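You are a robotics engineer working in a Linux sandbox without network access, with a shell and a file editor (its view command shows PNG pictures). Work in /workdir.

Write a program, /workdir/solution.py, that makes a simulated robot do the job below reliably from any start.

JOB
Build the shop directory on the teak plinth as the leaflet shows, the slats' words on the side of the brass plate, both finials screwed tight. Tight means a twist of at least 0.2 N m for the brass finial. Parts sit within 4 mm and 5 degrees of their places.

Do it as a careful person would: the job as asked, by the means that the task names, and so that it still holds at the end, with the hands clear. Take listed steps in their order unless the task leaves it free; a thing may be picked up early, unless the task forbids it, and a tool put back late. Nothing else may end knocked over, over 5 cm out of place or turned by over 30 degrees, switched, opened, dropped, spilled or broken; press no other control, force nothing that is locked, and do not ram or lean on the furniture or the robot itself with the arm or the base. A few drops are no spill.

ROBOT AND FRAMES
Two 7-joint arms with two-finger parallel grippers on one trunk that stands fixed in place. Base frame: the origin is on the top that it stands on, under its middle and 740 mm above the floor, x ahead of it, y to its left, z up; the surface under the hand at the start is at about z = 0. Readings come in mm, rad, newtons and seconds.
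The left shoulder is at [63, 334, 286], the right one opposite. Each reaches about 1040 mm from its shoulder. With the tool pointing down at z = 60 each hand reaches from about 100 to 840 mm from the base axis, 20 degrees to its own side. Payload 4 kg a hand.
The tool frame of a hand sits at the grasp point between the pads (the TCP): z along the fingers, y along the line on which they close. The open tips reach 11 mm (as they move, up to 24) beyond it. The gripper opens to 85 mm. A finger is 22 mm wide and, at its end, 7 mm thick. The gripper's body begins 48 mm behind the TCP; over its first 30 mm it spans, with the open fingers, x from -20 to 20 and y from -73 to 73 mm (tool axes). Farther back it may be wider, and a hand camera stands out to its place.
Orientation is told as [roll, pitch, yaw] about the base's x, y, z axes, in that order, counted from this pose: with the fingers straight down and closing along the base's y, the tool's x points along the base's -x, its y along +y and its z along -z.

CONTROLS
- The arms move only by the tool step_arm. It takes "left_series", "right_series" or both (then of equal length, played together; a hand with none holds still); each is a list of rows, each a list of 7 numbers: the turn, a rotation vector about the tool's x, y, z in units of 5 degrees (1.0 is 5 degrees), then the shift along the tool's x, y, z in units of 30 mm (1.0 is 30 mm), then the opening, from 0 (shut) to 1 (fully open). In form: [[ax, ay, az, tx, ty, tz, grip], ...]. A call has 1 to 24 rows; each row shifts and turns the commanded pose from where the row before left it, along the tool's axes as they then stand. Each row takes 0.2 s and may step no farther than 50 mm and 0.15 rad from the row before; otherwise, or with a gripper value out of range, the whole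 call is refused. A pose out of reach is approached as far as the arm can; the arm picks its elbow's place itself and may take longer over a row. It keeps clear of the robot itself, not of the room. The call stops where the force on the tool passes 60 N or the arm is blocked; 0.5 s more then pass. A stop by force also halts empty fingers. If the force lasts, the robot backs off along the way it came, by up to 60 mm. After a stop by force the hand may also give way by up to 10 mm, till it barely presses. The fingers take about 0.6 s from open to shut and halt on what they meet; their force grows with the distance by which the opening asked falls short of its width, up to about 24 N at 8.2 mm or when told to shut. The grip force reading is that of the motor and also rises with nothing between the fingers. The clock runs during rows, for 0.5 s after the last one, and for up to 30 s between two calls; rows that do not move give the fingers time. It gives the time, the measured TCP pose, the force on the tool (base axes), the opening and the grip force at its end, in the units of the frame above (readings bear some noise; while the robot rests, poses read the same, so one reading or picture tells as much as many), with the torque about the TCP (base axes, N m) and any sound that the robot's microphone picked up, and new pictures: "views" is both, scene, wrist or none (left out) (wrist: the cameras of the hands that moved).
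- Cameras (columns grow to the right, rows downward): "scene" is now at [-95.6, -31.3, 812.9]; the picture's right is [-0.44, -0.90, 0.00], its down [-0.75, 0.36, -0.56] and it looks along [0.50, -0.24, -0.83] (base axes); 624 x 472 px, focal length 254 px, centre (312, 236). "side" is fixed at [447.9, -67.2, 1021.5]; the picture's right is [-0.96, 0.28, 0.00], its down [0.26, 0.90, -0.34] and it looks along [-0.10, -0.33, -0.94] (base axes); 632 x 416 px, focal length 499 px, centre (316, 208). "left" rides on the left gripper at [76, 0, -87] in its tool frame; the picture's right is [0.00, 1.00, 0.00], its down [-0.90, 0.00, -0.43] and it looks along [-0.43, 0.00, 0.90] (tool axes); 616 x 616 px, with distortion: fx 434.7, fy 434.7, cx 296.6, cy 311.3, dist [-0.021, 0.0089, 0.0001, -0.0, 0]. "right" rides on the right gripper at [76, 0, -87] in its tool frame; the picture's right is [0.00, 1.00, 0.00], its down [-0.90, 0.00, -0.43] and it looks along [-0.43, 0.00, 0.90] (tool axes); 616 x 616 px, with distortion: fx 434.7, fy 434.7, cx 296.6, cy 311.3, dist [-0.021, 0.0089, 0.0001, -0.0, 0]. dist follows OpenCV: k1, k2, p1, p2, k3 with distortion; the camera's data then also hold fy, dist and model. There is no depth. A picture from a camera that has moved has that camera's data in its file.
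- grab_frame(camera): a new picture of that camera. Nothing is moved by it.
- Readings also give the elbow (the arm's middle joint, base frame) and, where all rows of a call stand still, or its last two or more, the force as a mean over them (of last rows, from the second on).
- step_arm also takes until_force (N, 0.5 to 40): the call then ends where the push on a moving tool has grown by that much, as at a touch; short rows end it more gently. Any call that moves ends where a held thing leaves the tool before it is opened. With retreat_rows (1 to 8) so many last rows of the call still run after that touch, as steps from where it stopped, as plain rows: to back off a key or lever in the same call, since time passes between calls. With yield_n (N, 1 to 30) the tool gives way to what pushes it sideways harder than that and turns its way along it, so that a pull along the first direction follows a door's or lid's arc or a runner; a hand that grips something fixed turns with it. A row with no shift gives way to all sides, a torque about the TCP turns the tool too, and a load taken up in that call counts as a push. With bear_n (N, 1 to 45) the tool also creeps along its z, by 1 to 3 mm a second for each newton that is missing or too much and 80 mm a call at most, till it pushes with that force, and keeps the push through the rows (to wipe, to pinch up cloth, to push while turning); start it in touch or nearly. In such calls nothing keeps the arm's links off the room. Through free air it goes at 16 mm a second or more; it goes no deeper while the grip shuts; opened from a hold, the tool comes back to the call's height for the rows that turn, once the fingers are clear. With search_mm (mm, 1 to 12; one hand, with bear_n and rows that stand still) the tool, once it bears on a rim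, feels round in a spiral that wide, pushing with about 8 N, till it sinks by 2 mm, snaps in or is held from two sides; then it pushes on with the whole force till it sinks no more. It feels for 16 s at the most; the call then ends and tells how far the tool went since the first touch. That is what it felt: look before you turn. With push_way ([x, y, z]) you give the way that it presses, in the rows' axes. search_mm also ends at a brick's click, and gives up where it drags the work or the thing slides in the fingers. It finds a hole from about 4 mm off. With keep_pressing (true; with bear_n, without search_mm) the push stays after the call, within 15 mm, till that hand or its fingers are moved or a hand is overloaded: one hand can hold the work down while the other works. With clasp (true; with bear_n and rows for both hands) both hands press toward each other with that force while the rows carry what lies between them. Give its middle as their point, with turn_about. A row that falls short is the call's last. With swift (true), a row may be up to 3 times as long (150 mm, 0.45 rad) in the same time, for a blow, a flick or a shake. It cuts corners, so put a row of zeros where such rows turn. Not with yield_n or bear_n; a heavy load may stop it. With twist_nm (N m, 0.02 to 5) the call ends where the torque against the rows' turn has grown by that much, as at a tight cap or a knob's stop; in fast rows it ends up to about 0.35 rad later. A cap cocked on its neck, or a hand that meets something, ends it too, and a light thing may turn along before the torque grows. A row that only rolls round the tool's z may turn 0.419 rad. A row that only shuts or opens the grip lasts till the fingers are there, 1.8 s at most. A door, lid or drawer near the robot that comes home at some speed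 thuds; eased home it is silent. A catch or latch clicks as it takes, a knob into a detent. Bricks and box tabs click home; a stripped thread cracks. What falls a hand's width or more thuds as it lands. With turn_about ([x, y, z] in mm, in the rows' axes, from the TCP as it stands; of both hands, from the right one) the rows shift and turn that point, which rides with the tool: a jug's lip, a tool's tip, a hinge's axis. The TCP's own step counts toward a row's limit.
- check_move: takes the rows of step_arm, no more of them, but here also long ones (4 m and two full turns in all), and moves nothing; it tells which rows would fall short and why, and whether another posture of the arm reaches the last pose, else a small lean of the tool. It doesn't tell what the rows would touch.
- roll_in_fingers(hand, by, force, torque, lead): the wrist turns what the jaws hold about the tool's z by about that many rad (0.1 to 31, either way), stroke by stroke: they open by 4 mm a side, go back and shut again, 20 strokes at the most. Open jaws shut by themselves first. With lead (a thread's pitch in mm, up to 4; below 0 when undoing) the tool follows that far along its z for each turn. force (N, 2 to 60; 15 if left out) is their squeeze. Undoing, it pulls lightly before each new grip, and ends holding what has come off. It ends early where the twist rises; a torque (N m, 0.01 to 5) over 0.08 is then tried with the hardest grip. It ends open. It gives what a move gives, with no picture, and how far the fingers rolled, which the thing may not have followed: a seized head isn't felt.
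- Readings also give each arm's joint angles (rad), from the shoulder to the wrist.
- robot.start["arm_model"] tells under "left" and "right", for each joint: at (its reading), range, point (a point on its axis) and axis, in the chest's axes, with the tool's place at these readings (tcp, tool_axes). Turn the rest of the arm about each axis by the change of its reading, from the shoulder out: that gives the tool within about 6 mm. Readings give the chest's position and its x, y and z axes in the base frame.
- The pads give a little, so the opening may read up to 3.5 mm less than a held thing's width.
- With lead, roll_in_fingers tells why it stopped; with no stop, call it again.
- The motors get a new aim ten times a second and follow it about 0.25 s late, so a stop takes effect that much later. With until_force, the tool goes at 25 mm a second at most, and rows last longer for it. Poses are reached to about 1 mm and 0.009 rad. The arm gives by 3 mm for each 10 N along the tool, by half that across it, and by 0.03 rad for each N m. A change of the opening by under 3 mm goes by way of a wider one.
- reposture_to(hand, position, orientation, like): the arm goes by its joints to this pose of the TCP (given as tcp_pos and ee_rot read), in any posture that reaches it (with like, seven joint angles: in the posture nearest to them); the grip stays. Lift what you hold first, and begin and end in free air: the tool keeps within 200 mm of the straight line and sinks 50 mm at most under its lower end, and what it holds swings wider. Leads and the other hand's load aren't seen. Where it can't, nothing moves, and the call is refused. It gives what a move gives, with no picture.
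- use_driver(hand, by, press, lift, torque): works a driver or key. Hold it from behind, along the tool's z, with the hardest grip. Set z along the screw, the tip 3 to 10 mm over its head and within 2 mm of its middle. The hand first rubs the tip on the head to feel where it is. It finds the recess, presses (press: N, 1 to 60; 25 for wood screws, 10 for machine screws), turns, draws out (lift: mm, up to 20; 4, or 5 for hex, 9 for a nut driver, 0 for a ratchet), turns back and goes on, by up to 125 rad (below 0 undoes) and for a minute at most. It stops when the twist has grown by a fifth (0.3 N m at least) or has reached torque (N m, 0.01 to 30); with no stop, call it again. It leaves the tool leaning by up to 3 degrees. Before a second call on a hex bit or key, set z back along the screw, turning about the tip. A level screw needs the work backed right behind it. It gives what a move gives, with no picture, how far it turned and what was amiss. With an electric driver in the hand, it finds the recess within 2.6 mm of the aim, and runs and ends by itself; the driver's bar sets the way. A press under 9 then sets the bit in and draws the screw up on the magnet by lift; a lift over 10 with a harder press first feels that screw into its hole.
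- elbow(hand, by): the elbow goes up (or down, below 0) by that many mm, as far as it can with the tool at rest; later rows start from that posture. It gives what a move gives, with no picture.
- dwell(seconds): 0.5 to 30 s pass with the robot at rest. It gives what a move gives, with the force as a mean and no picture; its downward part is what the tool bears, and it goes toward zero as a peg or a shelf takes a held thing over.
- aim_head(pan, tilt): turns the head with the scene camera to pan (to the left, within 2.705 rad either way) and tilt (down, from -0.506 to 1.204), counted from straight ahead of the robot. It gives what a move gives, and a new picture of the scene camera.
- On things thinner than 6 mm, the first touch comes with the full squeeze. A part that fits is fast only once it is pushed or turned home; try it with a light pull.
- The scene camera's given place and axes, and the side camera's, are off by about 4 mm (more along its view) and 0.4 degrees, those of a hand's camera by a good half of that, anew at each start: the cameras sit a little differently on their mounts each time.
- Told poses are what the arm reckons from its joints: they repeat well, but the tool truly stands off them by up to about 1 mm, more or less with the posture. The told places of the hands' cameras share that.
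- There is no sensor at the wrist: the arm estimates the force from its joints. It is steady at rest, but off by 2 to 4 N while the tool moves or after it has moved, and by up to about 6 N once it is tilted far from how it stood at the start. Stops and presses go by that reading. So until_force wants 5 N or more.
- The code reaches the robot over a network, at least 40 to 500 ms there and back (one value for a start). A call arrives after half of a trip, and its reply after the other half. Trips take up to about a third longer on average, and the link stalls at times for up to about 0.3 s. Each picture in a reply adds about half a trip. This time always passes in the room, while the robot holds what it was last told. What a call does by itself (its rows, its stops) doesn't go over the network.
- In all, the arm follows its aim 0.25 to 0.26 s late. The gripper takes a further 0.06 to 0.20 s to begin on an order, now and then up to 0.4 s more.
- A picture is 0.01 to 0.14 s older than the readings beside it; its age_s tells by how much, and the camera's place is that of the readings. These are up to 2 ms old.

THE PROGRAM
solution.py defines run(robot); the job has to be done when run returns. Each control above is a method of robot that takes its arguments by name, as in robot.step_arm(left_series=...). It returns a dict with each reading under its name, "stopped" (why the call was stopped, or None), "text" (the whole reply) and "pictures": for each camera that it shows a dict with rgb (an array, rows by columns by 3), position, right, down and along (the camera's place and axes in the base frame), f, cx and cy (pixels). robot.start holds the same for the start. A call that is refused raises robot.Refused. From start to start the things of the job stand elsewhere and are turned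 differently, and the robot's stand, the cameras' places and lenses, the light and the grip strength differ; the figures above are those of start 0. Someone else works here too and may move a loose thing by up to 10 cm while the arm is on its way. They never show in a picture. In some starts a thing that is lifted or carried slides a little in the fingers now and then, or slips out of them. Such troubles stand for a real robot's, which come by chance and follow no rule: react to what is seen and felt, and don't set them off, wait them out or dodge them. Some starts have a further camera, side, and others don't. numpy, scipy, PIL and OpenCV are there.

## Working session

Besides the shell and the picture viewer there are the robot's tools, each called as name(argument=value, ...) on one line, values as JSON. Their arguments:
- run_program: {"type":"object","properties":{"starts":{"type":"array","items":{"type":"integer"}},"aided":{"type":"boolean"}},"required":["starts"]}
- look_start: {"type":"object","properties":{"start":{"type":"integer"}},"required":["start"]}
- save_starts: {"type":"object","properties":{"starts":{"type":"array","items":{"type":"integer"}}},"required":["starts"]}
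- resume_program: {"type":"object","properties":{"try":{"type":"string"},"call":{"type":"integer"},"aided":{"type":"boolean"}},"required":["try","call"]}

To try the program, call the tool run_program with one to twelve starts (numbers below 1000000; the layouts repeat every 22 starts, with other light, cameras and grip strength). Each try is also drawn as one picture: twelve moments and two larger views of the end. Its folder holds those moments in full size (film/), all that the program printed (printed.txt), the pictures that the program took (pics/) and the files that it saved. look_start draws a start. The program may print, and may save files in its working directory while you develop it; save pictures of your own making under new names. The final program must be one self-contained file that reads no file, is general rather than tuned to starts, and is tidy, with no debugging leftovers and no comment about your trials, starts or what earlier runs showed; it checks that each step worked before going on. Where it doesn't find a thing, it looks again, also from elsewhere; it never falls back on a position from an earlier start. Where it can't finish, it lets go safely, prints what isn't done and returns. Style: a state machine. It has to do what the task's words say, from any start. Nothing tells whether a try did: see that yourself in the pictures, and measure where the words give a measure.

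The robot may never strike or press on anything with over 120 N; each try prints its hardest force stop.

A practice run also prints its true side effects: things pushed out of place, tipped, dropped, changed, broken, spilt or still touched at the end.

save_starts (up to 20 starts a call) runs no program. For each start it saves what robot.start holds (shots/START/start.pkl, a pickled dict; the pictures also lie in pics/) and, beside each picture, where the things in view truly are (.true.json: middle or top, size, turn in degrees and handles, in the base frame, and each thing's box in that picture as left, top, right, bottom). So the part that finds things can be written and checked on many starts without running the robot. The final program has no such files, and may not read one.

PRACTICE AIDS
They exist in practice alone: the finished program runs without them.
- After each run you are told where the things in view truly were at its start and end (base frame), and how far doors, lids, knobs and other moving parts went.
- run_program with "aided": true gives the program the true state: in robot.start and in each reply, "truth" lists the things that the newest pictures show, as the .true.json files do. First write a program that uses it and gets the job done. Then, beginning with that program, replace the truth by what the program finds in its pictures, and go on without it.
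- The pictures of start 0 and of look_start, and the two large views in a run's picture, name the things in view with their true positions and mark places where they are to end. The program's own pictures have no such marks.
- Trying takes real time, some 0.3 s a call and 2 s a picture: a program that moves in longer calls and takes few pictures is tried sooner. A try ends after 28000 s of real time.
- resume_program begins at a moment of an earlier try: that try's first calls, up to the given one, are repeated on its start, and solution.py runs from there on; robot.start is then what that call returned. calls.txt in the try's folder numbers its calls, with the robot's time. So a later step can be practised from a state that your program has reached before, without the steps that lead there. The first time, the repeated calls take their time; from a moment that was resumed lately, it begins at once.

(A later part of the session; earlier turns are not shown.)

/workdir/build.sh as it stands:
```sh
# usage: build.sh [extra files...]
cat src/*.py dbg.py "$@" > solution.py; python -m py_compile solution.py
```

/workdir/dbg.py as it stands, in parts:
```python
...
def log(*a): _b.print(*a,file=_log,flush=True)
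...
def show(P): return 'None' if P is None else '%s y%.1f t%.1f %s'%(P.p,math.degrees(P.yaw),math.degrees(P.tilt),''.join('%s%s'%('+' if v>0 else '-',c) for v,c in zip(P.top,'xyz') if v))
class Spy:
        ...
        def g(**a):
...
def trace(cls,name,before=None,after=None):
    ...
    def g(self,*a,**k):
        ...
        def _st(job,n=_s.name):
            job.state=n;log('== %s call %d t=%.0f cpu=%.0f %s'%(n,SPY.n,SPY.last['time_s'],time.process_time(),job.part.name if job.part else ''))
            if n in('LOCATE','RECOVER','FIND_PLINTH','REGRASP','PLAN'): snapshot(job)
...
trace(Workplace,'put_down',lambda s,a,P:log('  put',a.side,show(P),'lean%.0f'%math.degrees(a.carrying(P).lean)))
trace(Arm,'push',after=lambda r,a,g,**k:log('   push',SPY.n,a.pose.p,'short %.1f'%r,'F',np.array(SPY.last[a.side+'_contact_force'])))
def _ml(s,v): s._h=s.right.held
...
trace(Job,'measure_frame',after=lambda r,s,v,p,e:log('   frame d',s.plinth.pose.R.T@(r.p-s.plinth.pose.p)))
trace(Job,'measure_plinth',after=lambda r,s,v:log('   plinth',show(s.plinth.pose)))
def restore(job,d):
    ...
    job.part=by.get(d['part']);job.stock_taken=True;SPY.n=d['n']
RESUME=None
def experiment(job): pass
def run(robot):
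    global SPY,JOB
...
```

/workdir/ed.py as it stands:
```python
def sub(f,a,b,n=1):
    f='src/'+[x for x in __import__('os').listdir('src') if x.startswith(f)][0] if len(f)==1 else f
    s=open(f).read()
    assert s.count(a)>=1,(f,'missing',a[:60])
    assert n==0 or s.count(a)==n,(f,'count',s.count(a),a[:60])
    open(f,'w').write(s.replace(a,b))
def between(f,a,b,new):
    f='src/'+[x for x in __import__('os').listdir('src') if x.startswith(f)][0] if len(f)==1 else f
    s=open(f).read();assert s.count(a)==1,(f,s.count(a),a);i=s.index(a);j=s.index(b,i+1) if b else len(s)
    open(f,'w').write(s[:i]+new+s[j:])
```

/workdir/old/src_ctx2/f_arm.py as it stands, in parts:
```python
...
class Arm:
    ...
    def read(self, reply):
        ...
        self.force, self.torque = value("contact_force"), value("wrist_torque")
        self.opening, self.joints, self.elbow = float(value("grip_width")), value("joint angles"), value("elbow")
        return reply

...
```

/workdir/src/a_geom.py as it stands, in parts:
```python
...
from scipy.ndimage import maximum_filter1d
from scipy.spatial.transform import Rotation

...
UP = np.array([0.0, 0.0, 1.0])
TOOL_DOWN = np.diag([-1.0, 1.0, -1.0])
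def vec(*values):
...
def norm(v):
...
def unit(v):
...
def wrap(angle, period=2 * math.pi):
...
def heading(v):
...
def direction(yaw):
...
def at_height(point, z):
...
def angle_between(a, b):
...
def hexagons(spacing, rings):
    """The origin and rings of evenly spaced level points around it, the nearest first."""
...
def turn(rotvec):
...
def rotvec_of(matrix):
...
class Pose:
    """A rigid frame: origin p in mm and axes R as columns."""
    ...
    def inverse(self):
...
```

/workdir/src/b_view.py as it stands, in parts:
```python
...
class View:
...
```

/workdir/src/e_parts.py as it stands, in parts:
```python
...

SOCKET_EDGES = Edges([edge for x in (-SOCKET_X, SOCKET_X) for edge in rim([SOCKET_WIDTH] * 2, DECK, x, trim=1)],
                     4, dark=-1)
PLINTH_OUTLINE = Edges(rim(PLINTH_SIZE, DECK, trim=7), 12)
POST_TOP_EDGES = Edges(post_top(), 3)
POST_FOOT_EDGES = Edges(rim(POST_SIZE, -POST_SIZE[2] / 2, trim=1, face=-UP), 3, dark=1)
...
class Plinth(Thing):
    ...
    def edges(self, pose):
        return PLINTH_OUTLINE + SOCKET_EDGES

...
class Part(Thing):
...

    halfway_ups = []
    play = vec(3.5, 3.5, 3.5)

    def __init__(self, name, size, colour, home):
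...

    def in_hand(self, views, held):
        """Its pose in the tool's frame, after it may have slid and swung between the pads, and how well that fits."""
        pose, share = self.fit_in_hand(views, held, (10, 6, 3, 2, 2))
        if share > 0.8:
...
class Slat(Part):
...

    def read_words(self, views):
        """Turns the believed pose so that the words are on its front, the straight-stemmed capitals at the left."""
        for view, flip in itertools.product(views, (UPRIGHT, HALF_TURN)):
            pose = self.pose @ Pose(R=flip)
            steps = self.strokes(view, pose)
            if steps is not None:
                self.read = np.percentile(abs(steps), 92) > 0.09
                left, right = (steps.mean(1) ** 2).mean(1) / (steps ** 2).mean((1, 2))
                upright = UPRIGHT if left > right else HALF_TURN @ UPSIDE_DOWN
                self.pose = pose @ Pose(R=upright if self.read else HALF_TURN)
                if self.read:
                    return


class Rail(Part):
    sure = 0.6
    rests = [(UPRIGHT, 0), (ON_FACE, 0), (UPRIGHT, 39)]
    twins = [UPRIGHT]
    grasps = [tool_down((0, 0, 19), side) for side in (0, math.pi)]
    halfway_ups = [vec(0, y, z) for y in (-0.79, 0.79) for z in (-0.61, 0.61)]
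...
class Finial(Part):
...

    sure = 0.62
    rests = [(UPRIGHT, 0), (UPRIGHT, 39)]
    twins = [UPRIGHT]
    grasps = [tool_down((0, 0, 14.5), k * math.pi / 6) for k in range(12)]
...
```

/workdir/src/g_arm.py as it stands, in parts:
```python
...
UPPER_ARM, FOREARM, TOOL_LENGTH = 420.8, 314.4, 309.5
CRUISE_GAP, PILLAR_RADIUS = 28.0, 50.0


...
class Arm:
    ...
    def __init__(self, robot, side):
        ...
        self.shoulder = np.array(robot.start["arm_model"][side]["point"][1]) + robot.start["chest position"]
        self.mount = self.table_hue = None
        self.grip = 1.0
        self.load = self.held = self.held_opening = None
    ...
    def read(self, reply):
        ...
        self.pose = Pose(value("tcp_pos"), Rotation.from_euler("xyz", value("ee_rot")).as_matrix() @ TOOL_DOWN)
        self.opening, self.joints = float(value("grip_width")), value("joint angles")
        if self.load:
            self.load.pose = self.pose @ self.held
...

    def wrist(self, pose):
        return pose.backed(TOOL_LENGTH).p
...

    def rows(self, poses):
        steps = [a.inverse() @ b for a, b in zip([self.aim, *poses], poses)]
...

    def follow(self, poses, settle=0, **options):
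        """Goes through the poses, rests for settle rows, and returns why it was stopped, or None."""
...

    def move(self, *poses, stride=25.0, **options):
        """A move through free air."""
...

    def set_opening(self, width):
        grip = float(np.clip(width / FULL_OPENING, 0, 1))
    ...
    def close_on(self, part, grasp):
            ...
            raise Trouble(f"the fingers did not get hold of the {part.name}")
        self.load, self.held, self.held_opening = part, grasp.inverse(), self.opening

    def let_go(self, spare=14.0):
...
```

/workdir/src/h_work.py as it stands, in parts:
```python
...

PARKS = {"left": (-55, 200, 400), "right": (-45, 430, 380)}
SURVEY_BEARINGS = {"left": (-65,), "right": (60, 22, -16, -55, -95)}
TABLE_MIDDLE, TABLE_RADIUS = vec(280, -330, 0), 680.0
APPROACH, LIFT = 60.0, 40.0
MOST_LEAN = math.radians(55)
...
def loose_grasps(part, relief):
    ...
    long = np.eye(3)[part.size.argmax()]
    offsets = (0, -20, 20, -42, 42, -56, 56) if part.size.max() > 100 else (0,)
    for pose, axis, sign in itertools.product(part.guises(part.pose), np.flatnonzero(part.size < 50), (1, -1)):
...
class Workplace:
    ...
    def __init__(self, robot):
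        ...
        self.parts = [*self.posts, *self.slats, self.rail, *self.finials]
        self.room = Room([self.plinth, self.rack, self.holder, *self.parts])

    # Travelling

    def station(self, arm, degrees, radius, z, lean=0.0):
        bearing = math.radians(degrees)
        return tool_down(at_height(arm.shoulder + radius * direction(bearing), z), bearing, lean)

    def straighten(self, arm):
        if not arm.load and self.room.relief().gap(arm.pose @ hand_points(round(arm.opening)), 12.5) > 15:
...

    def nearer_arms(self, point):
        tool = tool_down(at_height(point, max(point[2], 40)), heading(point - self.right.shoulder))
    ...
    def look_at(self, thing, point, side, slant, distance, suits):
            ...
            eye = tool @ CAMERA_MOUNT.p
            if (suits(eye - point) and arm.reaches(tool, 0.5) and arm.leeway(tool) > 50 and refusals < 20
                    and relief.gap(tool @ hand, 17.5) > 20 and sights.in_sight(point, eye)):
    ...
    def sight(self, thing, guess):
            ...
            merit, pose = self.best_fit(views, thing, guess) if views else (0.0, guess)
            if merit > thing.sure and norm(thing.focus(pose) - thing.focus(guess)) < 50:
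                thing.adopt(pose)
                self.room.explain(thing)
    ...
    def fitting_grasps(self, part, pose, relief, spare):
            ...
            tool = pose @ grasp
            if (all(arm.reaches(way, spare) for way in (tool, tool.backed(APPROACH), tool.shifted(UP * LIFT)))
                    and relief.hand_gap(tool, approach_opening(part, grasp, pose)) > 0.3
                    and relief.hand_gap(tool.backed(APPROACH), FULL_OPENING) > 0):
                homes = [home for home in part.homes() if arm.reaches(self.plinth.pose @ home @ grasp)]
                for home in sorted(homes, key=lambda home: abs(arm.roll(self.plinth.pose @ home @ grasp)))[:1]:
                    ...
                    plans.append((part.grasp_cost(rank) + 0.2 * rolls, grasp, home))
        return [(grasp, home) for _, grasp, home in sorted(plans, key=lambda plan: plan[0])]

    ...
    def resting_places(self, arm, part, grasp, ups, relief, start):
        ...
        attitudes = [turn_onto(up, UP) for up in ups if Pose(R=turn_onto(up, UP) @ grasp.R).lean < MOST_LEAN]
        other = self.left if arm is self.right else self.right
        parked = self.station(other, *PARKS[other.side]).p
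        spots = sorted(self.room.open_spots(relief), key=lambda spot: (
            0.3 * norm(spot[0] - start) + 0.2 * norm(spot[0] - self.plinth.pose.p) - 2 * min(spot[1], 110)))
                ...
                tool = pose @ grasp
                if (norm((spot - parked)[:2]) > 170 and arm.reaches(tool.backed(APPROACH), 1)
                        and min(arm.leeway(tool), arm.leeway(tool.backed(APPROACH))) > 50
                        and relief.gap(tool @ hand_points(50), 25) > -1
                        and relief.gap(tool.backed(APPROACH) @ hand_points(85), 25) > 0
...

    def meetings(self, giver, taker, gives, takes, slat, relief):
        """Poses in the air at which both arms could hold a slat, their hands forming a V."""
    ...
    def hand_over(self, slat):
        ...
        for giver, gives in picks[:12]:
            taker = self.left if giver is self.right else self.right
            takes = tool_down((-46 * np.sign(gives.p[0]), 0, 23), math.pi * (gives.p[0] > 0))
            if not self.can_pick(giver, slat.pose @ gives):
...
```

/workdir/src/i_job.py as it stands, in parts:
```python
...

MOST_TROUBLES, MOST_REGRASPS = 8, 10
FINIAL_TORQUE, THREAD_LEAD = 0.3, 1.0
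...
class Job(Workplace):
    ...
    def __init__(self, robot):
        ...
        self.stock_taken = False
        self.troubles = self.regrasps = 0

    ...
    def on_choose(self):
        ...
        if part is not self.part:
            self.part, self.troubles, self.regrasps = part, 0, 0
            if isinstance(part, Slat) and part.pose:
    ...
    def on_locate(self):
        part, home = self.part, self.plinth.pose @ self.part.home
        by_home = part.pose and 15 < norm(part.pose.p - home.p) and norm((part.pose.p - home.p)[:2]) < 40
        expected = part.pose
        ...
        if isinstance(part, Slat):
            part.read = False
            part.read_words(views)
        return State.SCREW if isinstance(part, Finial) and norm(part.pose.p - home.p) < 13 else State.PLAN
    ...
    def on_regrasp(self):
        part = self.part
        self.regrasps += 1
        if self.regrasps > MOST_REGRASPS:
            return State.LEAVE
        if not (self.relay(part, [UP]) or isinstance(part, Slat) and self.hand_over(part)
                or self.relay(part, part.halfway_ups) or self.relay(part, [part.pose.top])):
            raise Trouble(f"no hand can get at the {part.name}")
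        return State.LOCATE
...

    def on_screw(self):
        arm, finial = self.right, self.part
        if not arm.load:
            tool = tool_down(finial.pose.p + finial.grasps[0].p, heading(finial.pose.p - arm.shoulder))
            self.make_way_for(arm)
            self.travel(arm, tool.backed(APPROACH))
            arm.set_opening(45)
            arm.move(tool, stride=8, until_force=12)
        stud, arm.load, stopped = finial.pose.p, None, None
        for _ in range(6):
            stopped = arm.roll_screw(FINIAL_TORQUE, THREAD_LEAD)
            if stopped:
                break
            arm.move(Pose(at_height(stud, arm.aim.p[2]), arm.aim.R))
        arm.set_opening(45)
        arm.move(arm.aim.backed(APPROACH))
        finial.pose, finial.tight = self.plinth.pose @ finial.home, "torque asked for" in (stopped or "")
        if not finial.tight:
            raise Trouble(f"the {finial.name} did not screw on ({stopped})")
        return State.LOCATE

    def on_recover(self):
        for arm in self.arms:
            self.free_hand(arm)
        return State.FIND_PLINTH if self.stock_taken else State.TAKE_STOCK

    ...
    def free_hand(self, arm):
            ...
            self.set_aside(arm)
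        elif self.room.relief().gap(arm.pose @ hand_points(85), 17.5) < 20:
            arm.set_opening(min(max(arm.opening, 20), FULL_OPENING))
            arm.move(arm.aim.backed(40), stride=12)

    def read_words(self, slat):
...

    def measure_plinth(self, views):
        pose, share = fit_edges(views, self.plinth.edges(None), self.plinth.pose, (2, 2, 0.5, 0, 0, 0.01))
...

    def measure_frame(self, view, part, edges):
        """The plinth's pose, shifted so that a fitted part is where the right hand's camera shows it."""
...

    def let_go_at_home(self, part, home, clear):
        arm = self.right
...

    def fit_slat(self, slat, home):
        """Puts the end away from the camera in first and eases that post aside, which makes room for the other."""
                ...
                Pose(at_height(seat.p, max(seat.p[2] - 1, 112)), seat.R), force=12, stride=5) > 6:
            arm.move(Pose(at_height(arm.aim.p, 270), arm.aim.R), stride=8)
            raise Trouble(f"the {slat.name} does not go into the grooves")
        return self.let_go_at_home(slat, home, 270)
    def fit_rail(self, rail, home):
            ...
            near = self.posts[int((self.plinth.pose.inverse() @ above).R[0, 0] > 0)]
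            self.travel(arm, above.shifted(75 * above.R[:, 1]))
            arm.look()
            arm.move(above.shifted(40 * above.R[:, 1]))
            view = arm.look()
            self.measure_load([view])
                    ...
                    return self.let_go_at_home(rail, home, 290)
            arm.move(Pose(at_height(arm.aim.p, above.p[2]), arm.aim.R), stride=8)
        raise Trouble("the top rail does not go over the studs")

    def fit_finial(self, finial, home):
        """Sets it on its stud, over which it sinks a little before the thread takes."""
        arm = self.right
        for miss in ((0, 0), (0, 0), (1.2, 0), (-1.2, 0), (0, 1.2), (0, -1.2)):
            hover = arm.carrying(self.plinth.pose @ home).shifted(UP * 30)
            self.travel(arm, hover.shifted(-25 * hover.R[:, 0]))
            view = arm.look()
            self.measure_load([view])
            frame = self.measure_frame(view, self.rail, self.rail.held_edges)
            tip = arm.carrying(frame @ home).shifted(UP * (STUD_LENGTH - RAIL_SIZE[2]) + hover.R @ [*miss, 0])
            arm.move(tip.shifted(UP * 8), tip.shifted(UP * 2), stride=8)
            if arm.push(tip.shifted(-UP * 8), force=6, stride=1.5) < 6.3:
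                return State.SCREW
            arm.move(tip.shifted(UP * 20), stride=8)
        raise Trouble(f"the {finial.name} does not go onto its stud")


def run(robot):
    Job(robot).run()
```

```bash
cd /workdir && for r in 4 30 38 40; do echo "-- $r"; awk '/^== FIT .*slat/{p=1} /^== LOCATE/{p=0} p&&/push|frame d|load share/' runs/021_start$r/log.txt | cut -c1-100 | grep -v "short -\?0\.[0-9] F" | paste - - | cut -c1-200|head -14; done; grep -h "fit .*slat.*TRUE" runs/021_start4/log.txt | cut -c1-170 | head -24
```

```text
-- 4
   load share 1.00 d [-0.1 -0.1  1.5] [-0.1 -0.6 -0.1]	   frame d [ 1.   1.4 -0.1]
   load share 0.95 d [-0.7 -0.   2. ] [-0.1 -0.5 -0.1]	   frame d [ 1.1  1.2 -0.2]
   load share 1.00 d [-0.1  0.1  0.4] [-0.1  0.8 -0.1]	   frame d [-0.6  0.9 -0.2]
   push 423 [ 400.6 -371.7  126.9] short 1.4 F [-0.5 -2.   4.5]	   load share 1.00 d [-0.6 -0.   2.7] [-0.1 -0.6 -0.1]
   frame d [ 1.2  1.1 -0. ]	   push 471 [ 339.6 -339.   152.3] short 3.1 F [-1.   0.6  6.2]
   load share 1.00 d [ 0.5 -0.1  1.1] [-0.1 -0.7 -0.1]	   frame d [ 0.9  1.4 -0.1]
   push 564 [ 339.2 -338.8  178.7] short 1.9 F [0.4 0.3 7.5]	   load share 0.97 d [-0.4  0.1  0.5] [ 0.1  0.5 -0.1]
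   frame d [-0.5  1.3 -0.2]	   push 607 [ 402.1 -371.8  204.8] short 1.5 F [-1.3  1.3  4.9]
-- 30
   load share 0.94 d [-0.9 -0.  -1.4] [0.1 0.3 0. ]	   frame d [-0.6 -0.3  0.2]
   load share 0.94 d [0.7 0.1 3. ] [ 0.1  0.5 -0.1]	   frame d [-0.9 -0.5  0.2]
   push 793 [ 381.1 -399.2  110.5] short -1.5 F [2.2 3.9 3.3]	   load share 0.97 d [-1.1 -0.  -0.5] [-0.1  0.7 -0. ]
   frame d [-0.9 -0.4  0.2]	   load share 1.00 d [ 1.3 -0.   4.7] [ 0.   0.4 -0. ]
   frame d [-0.7  0.2  0.2]	   push 906 [ 381.9 -397.5  152. ] short 4.9 F [-0.2  0.  10.6]
   load share 0.85 d [0.1 0.1 0.6] [-0.1  0.5  0. ]	   frame d [0.4 0.1 0.1]
   push 977 [ 327.3 -355.1  178.9] short 2.4 F [-1.6  1.3  7.5]	   load share 0.92 d [-0.3  0.  -2.3] [ 0.1 -0.3  0. ]
   frame d [-0.7  0.2  0.1]	
-- 38
   load share 0.95 d [-0.5  0.  -0.1] [0.  0.2 0. ]	   frame d [-0.6  1.2 -0.2]
   load share 0.89 d [ 0.5 -0.2  2.5] [0.1 0.5 0.1]	   frame d [-0.3  1.3 -0.2]
   load share 1.00 d [ 0.8 -0.1 -1.8] [ 0.1 -2.6  0.1]	   frame d [-0.4  1.3 -0.1]
   push 339 [ 388.5 -388.5  128. ] short 2.5 F [ 0.5 -2.2  7.4]	   load share 0.97 d [ 0.3 -0.1  3.1] [0.  0.3 0. ]
   frame d [-0.8  1.3 -0.1]	   push 379 [ 388.5 -388.4  152.4] short 4.0 F [-1.6 -0.7  8.3]
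   load share 0.95 d [ 0.2 -0.1  2. ] [0.1 0.9 0.1]	   frame d [-0.6  1.3 -0. ]
   push 464 [ 387.4 -388.1  178.5] short 2.5 F [ 0.3 -0.7  6.5]	   load share 1.00 d [ 0.1 -0.1 -1.8] [ 0.1 -2.8  0.1]
   frame d [-0.7  1.  -0.1]	   push 511 [ 388.6 -389.6  205.4] short 2.1 F [ 0.3 -1.3  6.3]
-- 40
   load share 0.91 d [-1.2  0.  -0.1] [0.1 0.5 0. ]	   frame d [-0.4  0.5 -0.2]
   push 173 [ 316.7 -366.4  110.5] short -1.5 F [1.8 0.4 1. ]	   load share 1.00 d [-0.9 -0.1 -0.6] [0.1 0.  0.1]
   frame d [-0.7  0.3 -0.2]	   load share 0.91 d [-0.7  0.  -0.3] [0.1 0.4 0. ]
   frame d [-0.8  0.3 -0.2]	   push 295 [ 316.4 -366.2  127.3] short 1.4 F [1.3 0.6 4.7]
   load share 1.00 d [-0.   0.   2.5] [ 0.1  0.5 -0. ]	   frame d [-0.6  0.6 -0.1]
   push 364 [ 316.4 -364.8  152.4] short 3.2 F [ 2.  -0.9  8.6]	   load share 1.00 d [-0.5 -0.1  1.6] [0.  0.6 0. ]
   frame d [-0.5  0.6 -0.2]	   push 436 [ 316.6 -365.1  178.4] short 2.3 F [ 1.4 -0.3  5.8]
   load share 0.91 d [-0.1 -0.   0.2] [ 0.   0.3 -0. ]	   frame d [-0.6  0.4 -0.1]
   push 485 [ 315.8 -364.9  204.7] short 1.4 F [ 0.8 -0.9  6.2]	
  fit blue slat [ 152.5 -131.6   21. ] y-80.6 t0.0 +z m0.98 from [ 153.4 -129.6   21. ] y-80.6 t0.0 +z TRUE d[-1.5 -0.6  0. ] y-81 t0
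  fit blue slat [184.8  56.1  13. ] y-67.4 t0.0 +z m0.96 from [185.  55.  13.] y-67.5 t0.0 +z TRUE d[-0.2  1.1  0. ] y-67 t0
  fit blue slat [336.   55.5  13. ] y-134.8 t0.0 +z m0.97 from [335.  55.  13.] y-135.0 t0.0 +z TRUE d[ 1.  -0.5  0. ] y-135 t0
  fit blue slat [ 369.5 -355.3   51.6] y-28.1 t0.0 +z m0.94 from [ 369.6 -356.5   51.6] y-27.8 t0.0 +z TRUE d[-0.5  0.7 -0.4] y-28 t0
  fit yellow slat [  69.6 -145.5   21. ] y-80.5 t0.0 +z m0.93 from [  68.4 -143.5   21. ] y-80.7 t0.0 +z TRUE d[-1.4 -0.5  0. ] y-81 t0
  fit yellow slat [185.6  55.8  13. ] y-67.3 t0.0 +z m0.99 from [185.  55.  13.] y-67.5 t0.0 +z TRUE d[-0.4  0.8  0. ] y-67 t0
  fit yellow slat [336.6  55.5  13. ] y-135.0 t0.0 +z m0.94 from [335.  55.  13.] y-135.0 t0.0 +z TRUE d[ 0.6 -0.5  0. ] y-135 t0
  fit yellow slat [ 369.4 -354.9   77.6] y-27.9 t0.0 +z m0.92 from [ 369.6 -356.5   77.6] y-27.8 t0.0 +z TRUE d[-0.6  0.1 -0.4] y-28 t0
  fit green slat [ 277.3 -110.6   21. ] y-80.6 t0.0 +z m0.94 from [ 276.8 -107.7   21. ] y-80.5 t0.0 +z TRUE d[-0.7  0.4  0. ] y-81 t0
  fit green slat [ 368.9 -355.2  103.6] y-27.8 t0.0 +z m0.92 from [ 369.6 -356.5  103.6] y-27.8 t0.0 +z TRUE d[-1.1 -0.2 -0.4] y-28 t0
  fit white slat [ 193.5 -124.6   21. ] y-80.6 t0.0 +z m0.99 from [ 194.8 -126.5   21. ] y-80.6 t0.0 +z TRUE d[-1.5 -0.6  0. ] y-81 t0
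  fit white slat [ 368.  -354.2  131.4] y-27.8 t0.0 +z m0.92 from [ 369.6 -356.5  129.6] y-27.8 t0.0 +z TRUE d[-3.   1.8  1.4] y-28 t0
  fit red slat [ 110.9 -138.4   21. ] y-80.6 t0.0 +z m0.90 from [ 111.4 -135.2   21. ] y-80.3 t0.0 +z TRUE d[-1.1 -0.4  0. ] y-81 t0
  fit red slat [184.7  56.2  13. ] y-67.4 t0.0 +z m0.83 from [185.  55.  13.] y-67.5 t0.0 +z TRUE d[-0.3  1.2  0. ] y-67 t0
  fit red slat [305.   55.3  13. ] y-112.6 t0.0 +z m0.91 from [305.  55.  13.] y-112.5 t0.0 +z TRUE d[-0.  -0.7  0. ] y-113 t0
  fit red slat [ 370.  -355.2  157.1] y-27.9 t0.0 +z m0.90 from [ 369.6 -356.5  155.6] y-27.8 t0.0 +z TRUE d[-1.   0.8  1.1] y-28 t0
  fit black slat [ 235.6 -117.7   21. ] y-80.6 t0.0 +z m0.89 from [ 235.6 -116.    21. ] y-80.8 t0.0 +z TRUE d[-0.4 -0.7  0. ] y-81 t0
  fit black slat [ 370.1 -355.3  183.1] y-27.9 t0.0 +z m0.91 from [ 369.6 -356.5  181.6] y-27.8 t0.0 +z TRUE d[-0.9 -0.3  1.1] y-28 t0
```

```bash
cd /workdir && cat > e3.py <<'E'
from ed import *
sub('a','from scipy.spatial.transform','from scipy.spatial.distance import cdist\nfrom scipy.spatial.transform')
sub('g','''CRUISE_GAP, PILLAR_RADIUS = 28.0, 50.0
''','''CRUISE_GAP, LINK_RADIUS = 28.0, 48.0
AHEAD = {"left": -1.0, "right": -0.5}
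TRUNK = np.vstack([np.linspace(FEET[0], (-140, 0, 760), 26), *(np.linspace(foot, foot + UP * 300, 11) for foot in FEET[1:])])
''')
sub('g','''        self.mount = self.table_hue = None
''','''        self.neighbours = TRUNK
        self.mount = self.table_hue = None
''')
sub('g','''        self.opening, self.joints = float(value("grip_width")), value("joint angles")
''','''        self.opening, self.joints, self.elbow = float(value("grip_width")), value("joint angles"), value("elbow")
''')
between('g','''    def wrist(self, pose):''','''    def rows(self, poses):''','''    # Its shape

    def wrist(self, pose):
        return pose.backed(TOOL_LENGTH).p

    def high_elbow(self, pose):
        """Where the elbow is at a pose when it stands straight over the line from shoulder to wrist."""
        line = self.wrist(pose) - self.shoulder
        along = min(UPPER_ARM, (line @ line + UPPER_ARM ** 2 - FOREARM ** 2) / (2 * norm(line)))
        over = unit(UP * (line @ line) - line * line[2])
        return self.shoulder + along * unit(line) + math.sqrt(UPPER_ARM ** 2 - along ** 2) * over

    def forearm(self, pose):
        return np.linspace(self.high_elbow(pose), self.wrist(pose), 9)

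    def bearing(self, pose):
        return AHEAD[self.side] + wrap(heading(self.wrist(pose) - self.shoulder) - AHEAD[self.side])

    def roll(self, pose):
        """The wrist's roll at a pose: 0 with the camera turned away from the shoulder."""
        return wrap(heading(pose.R[:, 1]) + math.pi / 2 - self.bearing(pose))

    def reaches(self, pose, spare=0.0):
        """Whether the joints allow a pose with the elbow up; spare (0 to 1) asks for some room to spare."""
        line = self.wrist(pose) - self.shoulder
        return (250 + 15 * spare < norm(line) < 731 - 20 * spare and norm(line[:2]) > 90
                and angle_between(self.wrist(pose) - self.high_elbow(pose), pose.R[:, 2]) < 2.0
                and abs(self.roll(pose)) < 2.85 - 0.25 * spare)

    def leeway(self, pose):
        """How far the hand and the forearm stay from the rest of the robot."""
        return min(cdist(pose @ hand_points(85), self.neighbours).min(),
                   cdist(self.forearm(pose), self.neighbours).min() - LINK_RADIUS) - LINK_RADIUS

    def posture(self, pose, near):
        """The joint angles for a pose with the elbow high, and the wrist flipped the way that is nearer."""
        elbow, bearing = self.high_elbow(pose), self.bearing(pose)
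        upper, lower = (math.atan2(link @ direction(bearing), link[2])
                        for link in (elbow - self.shoulder, self.wrist(pose) - elbow))
        forearm = turn(UP * bearing) @ turn([0, lower, 0])
        a, b, c = Rotation.from_matrix(forearm.T @ pose.R @ HALF_TURN).as_euler("ZYZ")
        signs = np.resize([1 if self.side == "left" else -1, 1], 7)
        return min((wrap(signs * [-bearing, upper, 0, lower - upper, *wrist])
                    for wrist in ((a, b, c), (a + math.pi, -b, c + math.pi))), key=lambda q: norm(q - near))

    def reposture(self, pose, like):
        """Goes to a pose by the joints, if the robot sees a way."""
        with contextlib.suppress(self.robot.Refused):
            stopped = self.read(self.robot.reposture_to(
                hand=self.side, position=pose.p.tolist(), like=like.tolist(),
                orientation=Rotation.from_matrix(pose.R @ TOOL_DOWN).as_euler("xyz").tolist()))
            self.aim = self.pose if stopped else pose

    def straighten(self, clear):
        """Brings the elbow back over the arm, from where it wanders; with the hand clear, the shoulder's twist too."""
        if norm(self.elbow - self.high_elbow(self.pose)) > 75:
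            with contextlib.suppress(self.robot.Refused):
                self.read(self.robot.elbow(hand=self.side, by=400))
        drift = self.posture(self.pose, self.joints) - self.joints
        if clear and abs(drift[2]) > 0.25:
            self.reposture(self.aim, self.joints + drift * min(1, 0.6 / abs(drift).max()))

    # Its ways

    def swing(self, start, goal, count, bulge=0.0, rise=0.0):
        """Poses on a way round the shoulder, with the hand turning the way that its last joint allows."""
        sweep = self.bearing(goal) - self.bearing(start)
        yaw = sweep + self.roll(goal) - self.roll(start)
        rest = rotvec_of(turn(-UP * yaw) @ goal.R @ start.R.T)
        first, last = (norm((self.wrist(pose) - self.shoulder)[:2]) for pose in (start, goal))
        poses = []
        for t in np.linspace(0, 1, count):
            arch = math.sin(math.pi * t)
            wrist = ((1 - t) * first + t * last + arch * bulge) * direction(self.bearing(start) + t * sweep)
            tool = Pose(self.shoulder + wrist, turn(UP * yaw * t) @ turn(t * rest) @ start.R).backed(-TOOL_LENGTH)
            poses.append(Pose(at_height(tool.p, (1 - t) * start.p[2] + t * goal.p[2] + arch * rise), tool.R))
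        return poses

    def routes(self, goal, relief):
        """Ways to the goal that rise once, just enough to clear all things; the least cramped come first."""
        points, routes = hand_points(round(self.opening)), []
        if self.load:
            points = np.vstack([points, self.held @ self.load.bulk])
        for bulge, rise in ((0, 0), (70, 0), (0, 90), (70, 90), (-70, 0)):
            poses = self.swing(self.aim, goal, 41, bulge, rise)
            lifts = maximum_filter1d([max(0.0, CRUISE_GAP - relief.gap(pose @ points, 17.5)) for pose in poses], 3)
            needs = lifts + [pose.p[2] for pose in poses]
            levels = np.minimum(np.maximum.accumulate(needs), np.maximum.accumulate(needs[::-1])[::-1])
            poses = [Pose(at_height(pose.p, z), pose.R) for pose, z in zip(poses, levels)]
            if levels.max() < 600:
                cramped = sum(not self.reaches(pose) or self.leeway(pose) < 30 for pose in poses[2::4])
                routes.append((cramped, [*poses, goal]))
        return [route for _, route in sorted(routes, key=lambda entry: entry[0])]

''')
sub('g','''    def follow(self, poses, settle=0, **options):''','''    # Its moves

    def follow(self, poses, settle=0, **options):''')
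between('g','''    def move(self, *poses''','''    def set_opening''','''    def glide(self, poses, **options):
        """Goes through the poses in free air and checks that it got there."""
        stopped = self.follow(poses, 1, **options)
        miss = self.aim.inverse() @ self.pose
        self.aim = self.aim.toward(self.pose, 1.0 if norm(miss.p) > 1.5 else 0.3)
        if stopped or norm(miss.p) > 12 or miss.angle_to(Pose()) > 0.1:
            raise Trouble(f"the {self.side} arm did not get where it should ({stopped or 'it fell short'})")

    def move(self, *poses, stride=25.0, **options):
        self.glide(waypoints([self.aim, *poses], stride, 0.12), **options)

    def cruise(self, route):
        """Follows a route, a call at a time, for as long as the arm allows it. Returns whether it got to the end."""
        poses = waypoints([self.aim, *route], 30 if self.load else 40, 0.12)
        legs = [poses[first:first + 23] for first in range(0, len(poses), 23)]
        if len(legs) > 1 and not self.allows([*route[:-1:4], route[-1]]):
            return False
        for leg in legs:
            if not self.allows(leg):
                return False
            self.glide(leg)
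        return True

    def steer(self, goal, point):
        """A move that is corrected until a point in the tool's frame stands over where it should."""
        self.move(goal, stride=8)
        for _ in range(2):
            miss = at_height(goal @ point - self.pose @ point, 0)
            if norm(miss) > 0.3:
                self.move(self.aim.shifted(miss))

    def rise_to(self, z, stride=8.0):
        self.move(Pose(at_height(self.aim.p, z), self.aim.R), stride=stride)

    # Its hand and its camera

''')
sub('g','''        self.load, self.held, self.held_opening = part, grasp.inverse(), self.opening
''','''        off = (part.pose @ grasp).inverse() @ self.pose.p
        self.load, self.held, self.held_opening = part, (grasp @ Pose(off * [1, 0, 1])).inverse(), self.opening
''')

# ---- workplace
sub('h','"left": (-55, 200, 400)','"left": (-50, 150, 470)')
sub('h','''        self.room = Room([self.plinth, self.rack, self.holder, *self.parts])
''','''        self.room = Room([self.plinth, self.rack, self.holder, *self.parts])
        for arm in self.arms:
            park = self.parking(self.other(arm))
            arm.neighbours = np.vstack([TRUNK, self.other(arm).forearm(park), park @ box([0, 50], [0], range(0, -310, -40))])

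    def other(self, arm):
        return self.left if arm is self.right else self.right
''')
between('h','''    def straighten(self, arm):''','''    def nearer_arms''','''    def parking(self, arm):
        return self.station(arm, *PARKS[arm.side])

    def straighten(self, arm):
        arm.straighten(not arm.load and self.room.relief().gap(arm.pose @ hand_points(round(arm.opening)), 12.5) > 15)

    def go(self, arm, goal):
        """Takes a hand to a pose, over all that stands in the way. Returns whether there was such a way."""
        self.straighten(arm)
        relief = self.room.relief(without=[self.left.load, self.right.load])
        for rank in range(3):
            if any(map(arm.cruise, arm.routes(goal, relief)[rank:rank + 1])):
                self.straighten(arm)
                return True
        return False

    def draw_back(self, arm):
        inward = unit(at_height(arm.shoulder - arm.aim.p, 0))
        any(self.go(arm, arm.aim.shifted(80 * turn(UP * yaw) @ inward + UP * rise))
            for rise in (80, 0) for yaw in (0, 1, -1, math.pi))

    def start_afresh(self, arm):
        """Takes a hand to its parking place; if no way leads there, by the joints from above all things."""
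        park = self.parking(arm)
        if not self.go(arm, park) and not arm.load and self.go(arm, Pose(at_height(arm.aim.p, 380), arm.aim.R)):
            arm.reposture(park, arm.posture(park, np.zeros(7)))

    def travel(self, arm, goal):
        """Takes a hand to a pose, if need be by a detour."""
        for remedy in (self.draw_back, self.start_afresh):
            if self.go(arm, goal):
                return
            remedy(arm)
        if not self.go(arm, goal):
            raise Trouble(f"the {arm.side} arm finds no way to {np.round(goal.p)}")

    def park(self, arm):
        if norm(arm.pose.p - self.parking(arm).p) > 20:
            self.travel(arm, self.parking(arm))

    def make_way_for(self, arm):
        self.park(self.other(arm))

''')
sub('h','arm.leeway(tool) > 50 and refusals < 20','arm.leeway(tool) > LEEWAY and refusals < 12')
sub('h','APPROACH, LIFT = 60.0, 40.0','APPROACH, LIFT, LEEWAY = 60.0, 40.0, 40.0')
sub('h','''            if merit > thing.sure and norm(thing.focus(pose) - thing.focus(guess)) < 50:
''','''            as_viewed = norm(thing.focus(pose) - thing.focus(guess)) < 50 and abs(pose.top[2]) == abs(guess.top[2])
            if merit > thing.sure and as_viewed:
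''')
between('h','''                homes = [home for home in part.homes() if arm.reaches''','''        return [(grasp, home) for _''','''                ends = [(home, self.plinth.pose @ home @ grasp) for home in part.homes()]
                rolls = [(abs(arm.roll(end) - part.best_roll), home) for home, end in ends if arm.reaches(end)]
                for roll, home in sorted(rolls, key=lambda entry: entry[0])[:1]:
                    plans.append((part.grasp_cost(rank) + 0.2 * (roll + abs(arm.roll(tool))), grasp, home))
''')
sub('h','''        other = self.left if arm is self.right else self.right
        parked = self.station(other, *PARKS[other.side]).p
''','')
sub('h','''                if (norm((spot - parked)[:2]) > 170 and arm.reaches(tool.backed(APPROACH), 1)
                        and min(arm.leeway(tool), arm.leeway(tool.backed(APPROACH))) > 50
''','''                if (arm.reaches(tool.backed(APPROACH), 1)
                        and min(arm.leeway(tool), arm.leeway(tool.backed(APPROACH))) > LEEWAY
''')
sub('h','''            if (all(arm.reaches(way, spare) for way in (tool, tool.backed(APPROACH), tool.shifted(UP * LIFT)))
''','''            if (all(arm.reaches(way, spare) and arm.leeway(way) > spare * LEEWAY
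                    for way in (tool, tool.backed(APPROACH), tool.shifted(UP * LIFT)))
''')
sub('h','''            taker = self.left if giver is self.right else self.right
''','''            taker = self.other(giver)
''')
sub('h','''    def meetings(self,''','''    def strokes(self, part):
        """The ways to push a long part along its length until an end can be grasped: finger pose and shift."""
        start, relief = part.pose, self.room.relief(without=[part])
        channel = self.room.relief(without=[part, self.rack])
        along, points = unit(at_height(start.R[:, part.size.argmax()], 0)), start @ part.bulk
        keel = (start.p + points[points[:, 2] < start.p[2]].mean(0)) / 2
        for distance, way in itertools.product((40, 80), (along, -along)):
            extent = (points - keel) @ way
            ahead = keel + np.outer(extent.max() + np.linspace(10, distance + 10, 9), way)
            probe = copy.copy(part)
            probe.pose = start.shifted(distance * way)
            if self.room.could_rest(channel, ahead, 0).all() and channel.gap(ahead, 5) > 0 and self.picks(probe, relief):
                for side, lean in ((0, 0), (math.pi, 0), (0, -0.4), (math.pi, 0.4)):
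                    tool = tool_down((0, 0, 0), heading(way) + side, lean).backed(tip_reach(0))
                    lowest = (tool @ hand_points(0))[:, 2].min()
                    tool = tool.shifted(at_height(keel + (extent.min() - 24) * way, max(start.p[2] - 4, 1.5) - lowest))
                    shift = (distance + 13) * way
                    if (min(relief.hand_gap(tool.backed(back), 0) for back in (0, APPROACH)) > 0.3
                            and all(channel.hand_gap(tool.shifted(t * shift), 0) > 0.3 for t in np.linspace(0, 1, 8))):
                        yield tool, shift

    def nudge(self, part):
        """Pushes a part that lies hemmed in to where it can be grasped. Returns whether there was a way."""
        options = [(arm, tool, shift) for tool, shift in self.strokes(part) for arm in self.arms
                   if arm.reaches(tool) and arm.reaches(tool.shifted(shift))]
        options.sort(key=lambda option: norm(option[2]) - min(60, option[0].leeway(option[1])))
        for arm, tool, shift in options:
            self.make_way_for(arm)
            if arm.allows_tour([tool.backed(APPROACH), tool, tool.shifted(shift), tool.shifted(shift).backed(APPROACH)]):
                arm.set_opening(0)
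                self.travel(arm, tool.backed(APPROACH))
                arm.move(tool, stride=5, until_force=12)
                short = arm.push(tool.shifted(shift), force=8)
                arm.move(arm.aim.shifted(-5 * unit(shift)), arm.aim.shifted(-5 * unit(shift)).backed(APPROACH), stride=10)
                part.pose = part.pose.shifted((norm(shift) - 13 - short) * unit(shift))
                return True
        return False

    def meetings(self,''')
sub('h','offsets = (0, -20, 20, -42, 42, -56, 56)','offsets = (0, -20, 20, -42, 42, -56, 56, -66, 66)')

# ---- parts
sub('e','''    halfway_ups = []
    play =''','''    halfway_ups = []
    best_roll = 0.0
    play =''')
sub('e','''    sure = 0.62
''','''    sure = 0.62
    best_roll = 1.3
''')
between('e','''
    def in_hand(self, views, held):
        slides = [held.shifted(vec(x, 0, z))''',None,'')
sub('e','''SOCKET_EDGES = Edges([edge for x in (-SOCKET_X, SOCKET_X) for edge in rim([SOCKET_WIDTH] * 2, DECK, x, trim=1)],
                     4, dark=-1)
PLINTH_OUTLINE = Edges(rim(PLINTH_SIZE, DECK, trim=7), 12)
''','''SOCKET_EDGES = [Edges(rim([SOCKET_WIDTH] * 2, DECK, x, trim=1), 4, dark=-1) for x in (-SOCKET_X, SOCKET_X)]
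PLINTH_EDGES = Edges(rim(PLINTH_SIZE, DECK, trim=7), 12) + SOCKET_EDGES[0] + SOCKET_EDGES[1]
''')
sub('e','return PLINTH_OUTLINE + SOCKET_EDGES','return PLINTH_EDGES')
between('e','''    def read_words(self, views):''','''class Rail(Part):''','''    def read_words(self, views):
        """Turns the believed pose so that the words are on its front, the straight-stemmed capitals at the left.

        A blank face is its back, which is all there is to know while it stands in the rack as it was packed.
        """
        for view, flip in itertools.product(views, (UPRIGHT, HALF_TURN)):
            pose = self.pose @ Pose(R=flip)
            steps = self.strokes(view, pose)
            if steps is None:
                continue
            if np.percentile(abs(steps), 92) > 0.09:
                left, right = (steps.mean(1) ** 2).mean(1) / (steps ** 2).mean((1, 2))
                self.pose, self.read = pose @ Pose(R=UPRIGHT if left > right else HALF_TURN @ UPSIDE_DOWN), True
                return
            self.read = (self.read and flip is HALF_TURN) or (self.in_rack(pose) and not self.handled)
            self.pose = pose @ Pose(R=HALF_TURN)


''')

# ---- job
sub('i','MOST_TROUBLES, MOST_REGRASPS = 8, 10','MOST_TROUBLES, MOST_ROUNDS = 8, 16')
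sub('i','self.troubles = self.regrasps = 0','self.troubles = self.rounds = 0')
sub('i','self.part, self.troubles, self.regrasps = part, 0, 0','self.part, self.troubles, self.rounds = part, 0, 0')
sub('i','''        part, home = self.part, self.plinth.pose @ self.part.home
''','''        self.rounds += 1
        if self.rounds > MOST_ROUNDS:
            return State.LEAVE
        part, home = self.part, self.plinth.pose @ self.part.home
''')
sub('i','''            part.read = False
''','''            part.read &= bool(expected and norm(part.pose.p - expected.p) < 15 and part.pose.angle_to(expected) < 0.3)
''')
sub('i','''        self.regrasps += 1
        if self.regrasps > MOST_REGRASPS:
            return State.LEAVE
''','')
sub('i','''or self.relay(part, [part.pose.top])):''','''or self.relay(part, [part.pose.top])
                or not isinstance(part, Finial) and self.nudge(part)):''')
between('i','''    def on_screw(self):''','''    def on_recover(self):''','''    def on_screw(self):
        """Each spell of screwing starts with the wrist wound back, so that the elbow need not swing."""
        arm, finial = self.right, self.part
        place = at_height(finial.pose.p, (self.plinth.pose @ finial.home).p[2] + 16.5)
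        tool, stopped = tool_down(place, heading(place - arm.shoulder) + finial.best_roll), None
        if not arm.load:
            self.make_way_for(arm)
            self.travel(arm, tool.backed(APPROACH))
        for _ in range(6):
            if not arm.load:
                arm.set_opening(48)
                arm.move(tool, stride=8, until_force=14)
                arm.straighten(clear=False)
            arm.load = None
            stopped = arm.roll_screw(FINIAL_TORQUE, THREAD_LEAD)
            if stopped:
                break
        arm.set_opening(48)
        arm.move(arm.aim.backed(APPROACH))
        finial.pose, finial.tight = self.plinth.pose @ finial.home, "torque asked for" in (stopped or "")
        if not finial.tight:
            raise Trouble(f"the {finial.name} did not screw on ({stopped})")
        return State.LOCATE

''')
sub('i','''        elif self.room.relief().gap(arm.pose @ hand_points(85), 17.5) < 20:
            arm.set_opening(min(max(arm.opening, 20), FULL_OPENING))
            arm.move(arm.aim.backed(40), stride=12)
''','''        else:
            arm.set_opening(max(arm.opening + 6, 20))
            if self.room.relief().gap(arm.pose @ hand_points(85), 17.5) < 20:
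                arm.move(arm.aim.backed(40), stride=12)
''')
between('i','''    def measure_plinth(self, views):''','''    def measure_frame''','''    def measure_socket(self, views, post):
        """The plinth's pose, shifted so that a post's socket is where the right hand's camera shows it."""
        pose, share = fit_edges(views, PLINTH_EDGES, self.plinth.pose, (2, 2, 0, 0, 0, 0.01))
        if share < 0.3:
            raise Trouble("the plinth is no longer where it was")
        self.plinth.pose = pose
        return fit_edges(views, SOCKET_EDGES[self.posts.index(post)], pose, (0.5, 0.5, 0, 0, 0, 0), (3, 2, 2))[0]

''')
between('i','''    def let_go_at_home''','''    def fit_slat''','''    def peck(self, touch, underside, misses, depth):
        """Tries the load around the pose where it would just touch, until it sinks in. Returns whether it did."""
        arm = self.right
        for miss in misses:
            arm.steer(touch.shifted(miss + UP * 4), arm.held @ (-UP * underside))
            arm.push(arm.aim.shifted(-UP * (depth + 9)), force=8, stride=1.5)
            if arm.pose.p[2] < touch.p[2] - depth:
                return True
            arm.rise_to(touch.p[2] + 4)
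        return False

    def let_go_at_home(self, part, home, clear):
        self.right.let_go()
        part.pose = self.plinth.pose @ home
        self.right.rise_to(clear, stride=15)
        return State.LOCATE

    def fit_post(self, post, home):
        arm = self.right
        for rings in (1, 2, 2):
            hover = arm.carrying(self.plinth.pose @ home).shifted(UP * (SOCKET_DEPTH + 30))
            to_camera, views = unit(at_height(hover.R[:, 0], 0)), []
            self.travel(arm, hover.shifted(-10 * to_camera))
            for shift in (-10, -3, 4):
                arm.move(hover.shifted(shift * to_camera), stride=8)
                views.append(arm.look())
            self.measure_load(views)
            seat = arm.carrying(self.measure_socket(views, post) @ home).shifted(0.3 * to_camera)
            if (self.peck(seat.shifted(UP * SOCKET_DEPTH), POST_SIZE[2] / 2, hexagons(1.3, rings), 4)
                    and arm.push(Pose(at_height(arm.aim.p, seat.p[2] - 5), arm.aim.R), force=12) < 11):
                return self.let_go_at_home(post, home, seat.p[2] + 72)
            arm.rise_to(hover.p[2])
        raise Trouble(f"the {post.name} does not go into its socket")

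''')
sub('i','''            arm.move(Pose(at_height(arm.aim.p, 270), arm.aim.R), stride=8)
''','''            arm.rise_to(270)
''')
sub('i','''            self.travel(arm, above.shifted(75 * above.R[:, 1]))
            arm.look()
            arm.move(above.shifted(40 * above.R[:, 1]))
''','''            self.travel(arm, above.shifted(40 * above.R[:, 1]))
''')
sub('i','''            arm.move(Pose(at_height(arm.aim.p, above.p[2]), arm.aim.R), stride=8)
''','''            arm.rise_to(above.p[2])
''')
between('i','''    def fit_finial''','''def run(robot)''','''    def fit_finial(self, finial, home):
        """Sets it on its stud, over which it sinks a little before the thread takes.

        A touch on the rail beside the stud tells how far it hangs out of the fingers.
        """
        arm, stud = self.right, Stud()
        expected = self.plinth.pose @ Pose(home.p + UP * (stud.size[2] - FINIAL_SIZE[2]) / 2)
        inward = unit(at_height(self.plinth.pose.p - expected.p, 0))
        for _ in range(2):
            seat = arm.carrying(self.plinth.pose @ home)
            self.travel(arm, seat.shifted(UP * 35 - 25 * seat.R[:, 0]))
            seen = stud.find([arm.look()], expected)
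            if seen is None:
                raise Trouble(f"the stud for the {finial.name} is no longer where it was")
            arm.move(seat.shifted(UP * 35 + 35 * inward), seat.shifted(UP * 15 + 35 * inward), stride=12)
            arm.push(seat.shifted(-UP * 8 + 35 * inward), force=8, stride=1.5)
            hang = arm.pose.p[2] - seat.p[2]
            arm.rise_to(arm.pose.p[2] + 18)
            if not -4 < hang < 12:
                raise Trouble(f"the {finial.name} does not sit in the fingers as it should")
            arm.held = arm.held.shifted(UP * hang)
            tip = arm.carrying(self.plinth.pose @ home).shifted(seen.p - expected.p + UP * stud.size[2])
            arm.move(tip.shifted(UP * 9))
            if self.peck(tip, FINIAL_SIZE[2] / 2, hexagons(1.8, 2), 2):
                return State.SCREW
            arm.rise_to(tip.p[2] + 25)
        raise Trouble(f"the {finial.name} does not go onto its stud")


''')
E
python e3.py && python - <<'E'
import re
s=open('dbg.py').read()
s=s.replace("trace(Job,'measure_plinth',after=lambda r,s,v:log('   plinth',show(s.plinth.pose)))",
"""trace(Job,'measure_socket',after=lambda r,s,v,p:log('   plinth',show(s.plinth.pose),'socket d',np.round((s.plinth.pose.inverse()@r).p,2)))
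def _peck(s,touch,under,m,d): s._pk=(touch,s.right.held@(-UP*under));log('   peck touch',touch.p)
trace(Job,'peck',_peck,lambda r,s,*a:(log('   pecked',r),setattr(s,'_pk',None)))
def _off(a):
    if getattr(JOB,'_pk',None):
        t,p=JOB._pk;d=(a.pose@p-t@p);c=unit(at_height(t.R[:,0],0));return 'foot cam%.2f side%.2f dz%.1f'%(d@c,d@np.cross(UP,c),d[2])
    return ''
trace(Arm,'steer',after=lambda r,a,g,p:log('   steered',SPY.n,_off(a)))
trace(Stud,'find',after=lambda r,s,v,g:log('   stud',r and (g.inverse()@r).p))
trace(Workplace,'nudge',lambda s,p:log('  NUDGE?'),lambda r,s,p:log('  nudged',r,show(p.pose)))
trace(Workplace,'draw_back',lambda s,a:log('  DRAW BACK',a.side))
trace(Workplace,'start_afresh',lambda s,a:log('  AFRESH',a.side))""")
s=s.replace("np.array(SPY.last[a.side+'_contact_force'])))","np.array(SPY.last[a.side+'_contact_force']),_off(a)))")
s=s.replace("            job.state=n;log(","            if SPY.last['time_s']>TIME_CAP and n!='LEAVE': raise RuntimeError('time cap')\n            job.state=n;log(")
s=s.replace("RESUME=None\n","RESUME=None\nTIME_CAP=1900\n")
open('dbg.py','w').write(s)
E
sh build.sh && awk 'length>120{print FILENAME": "FNR": "length}' src/*.py
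```

```text
src/e_parts.py: 150: 121
src/e_parts.py: 471: 123
src/g_arm.py: 8: 125
src/h_work.py: 62: 125
src/h_work.py: 363: 121
src/h_work.py: 380: 121
src/h_work.py: 385: 122
```

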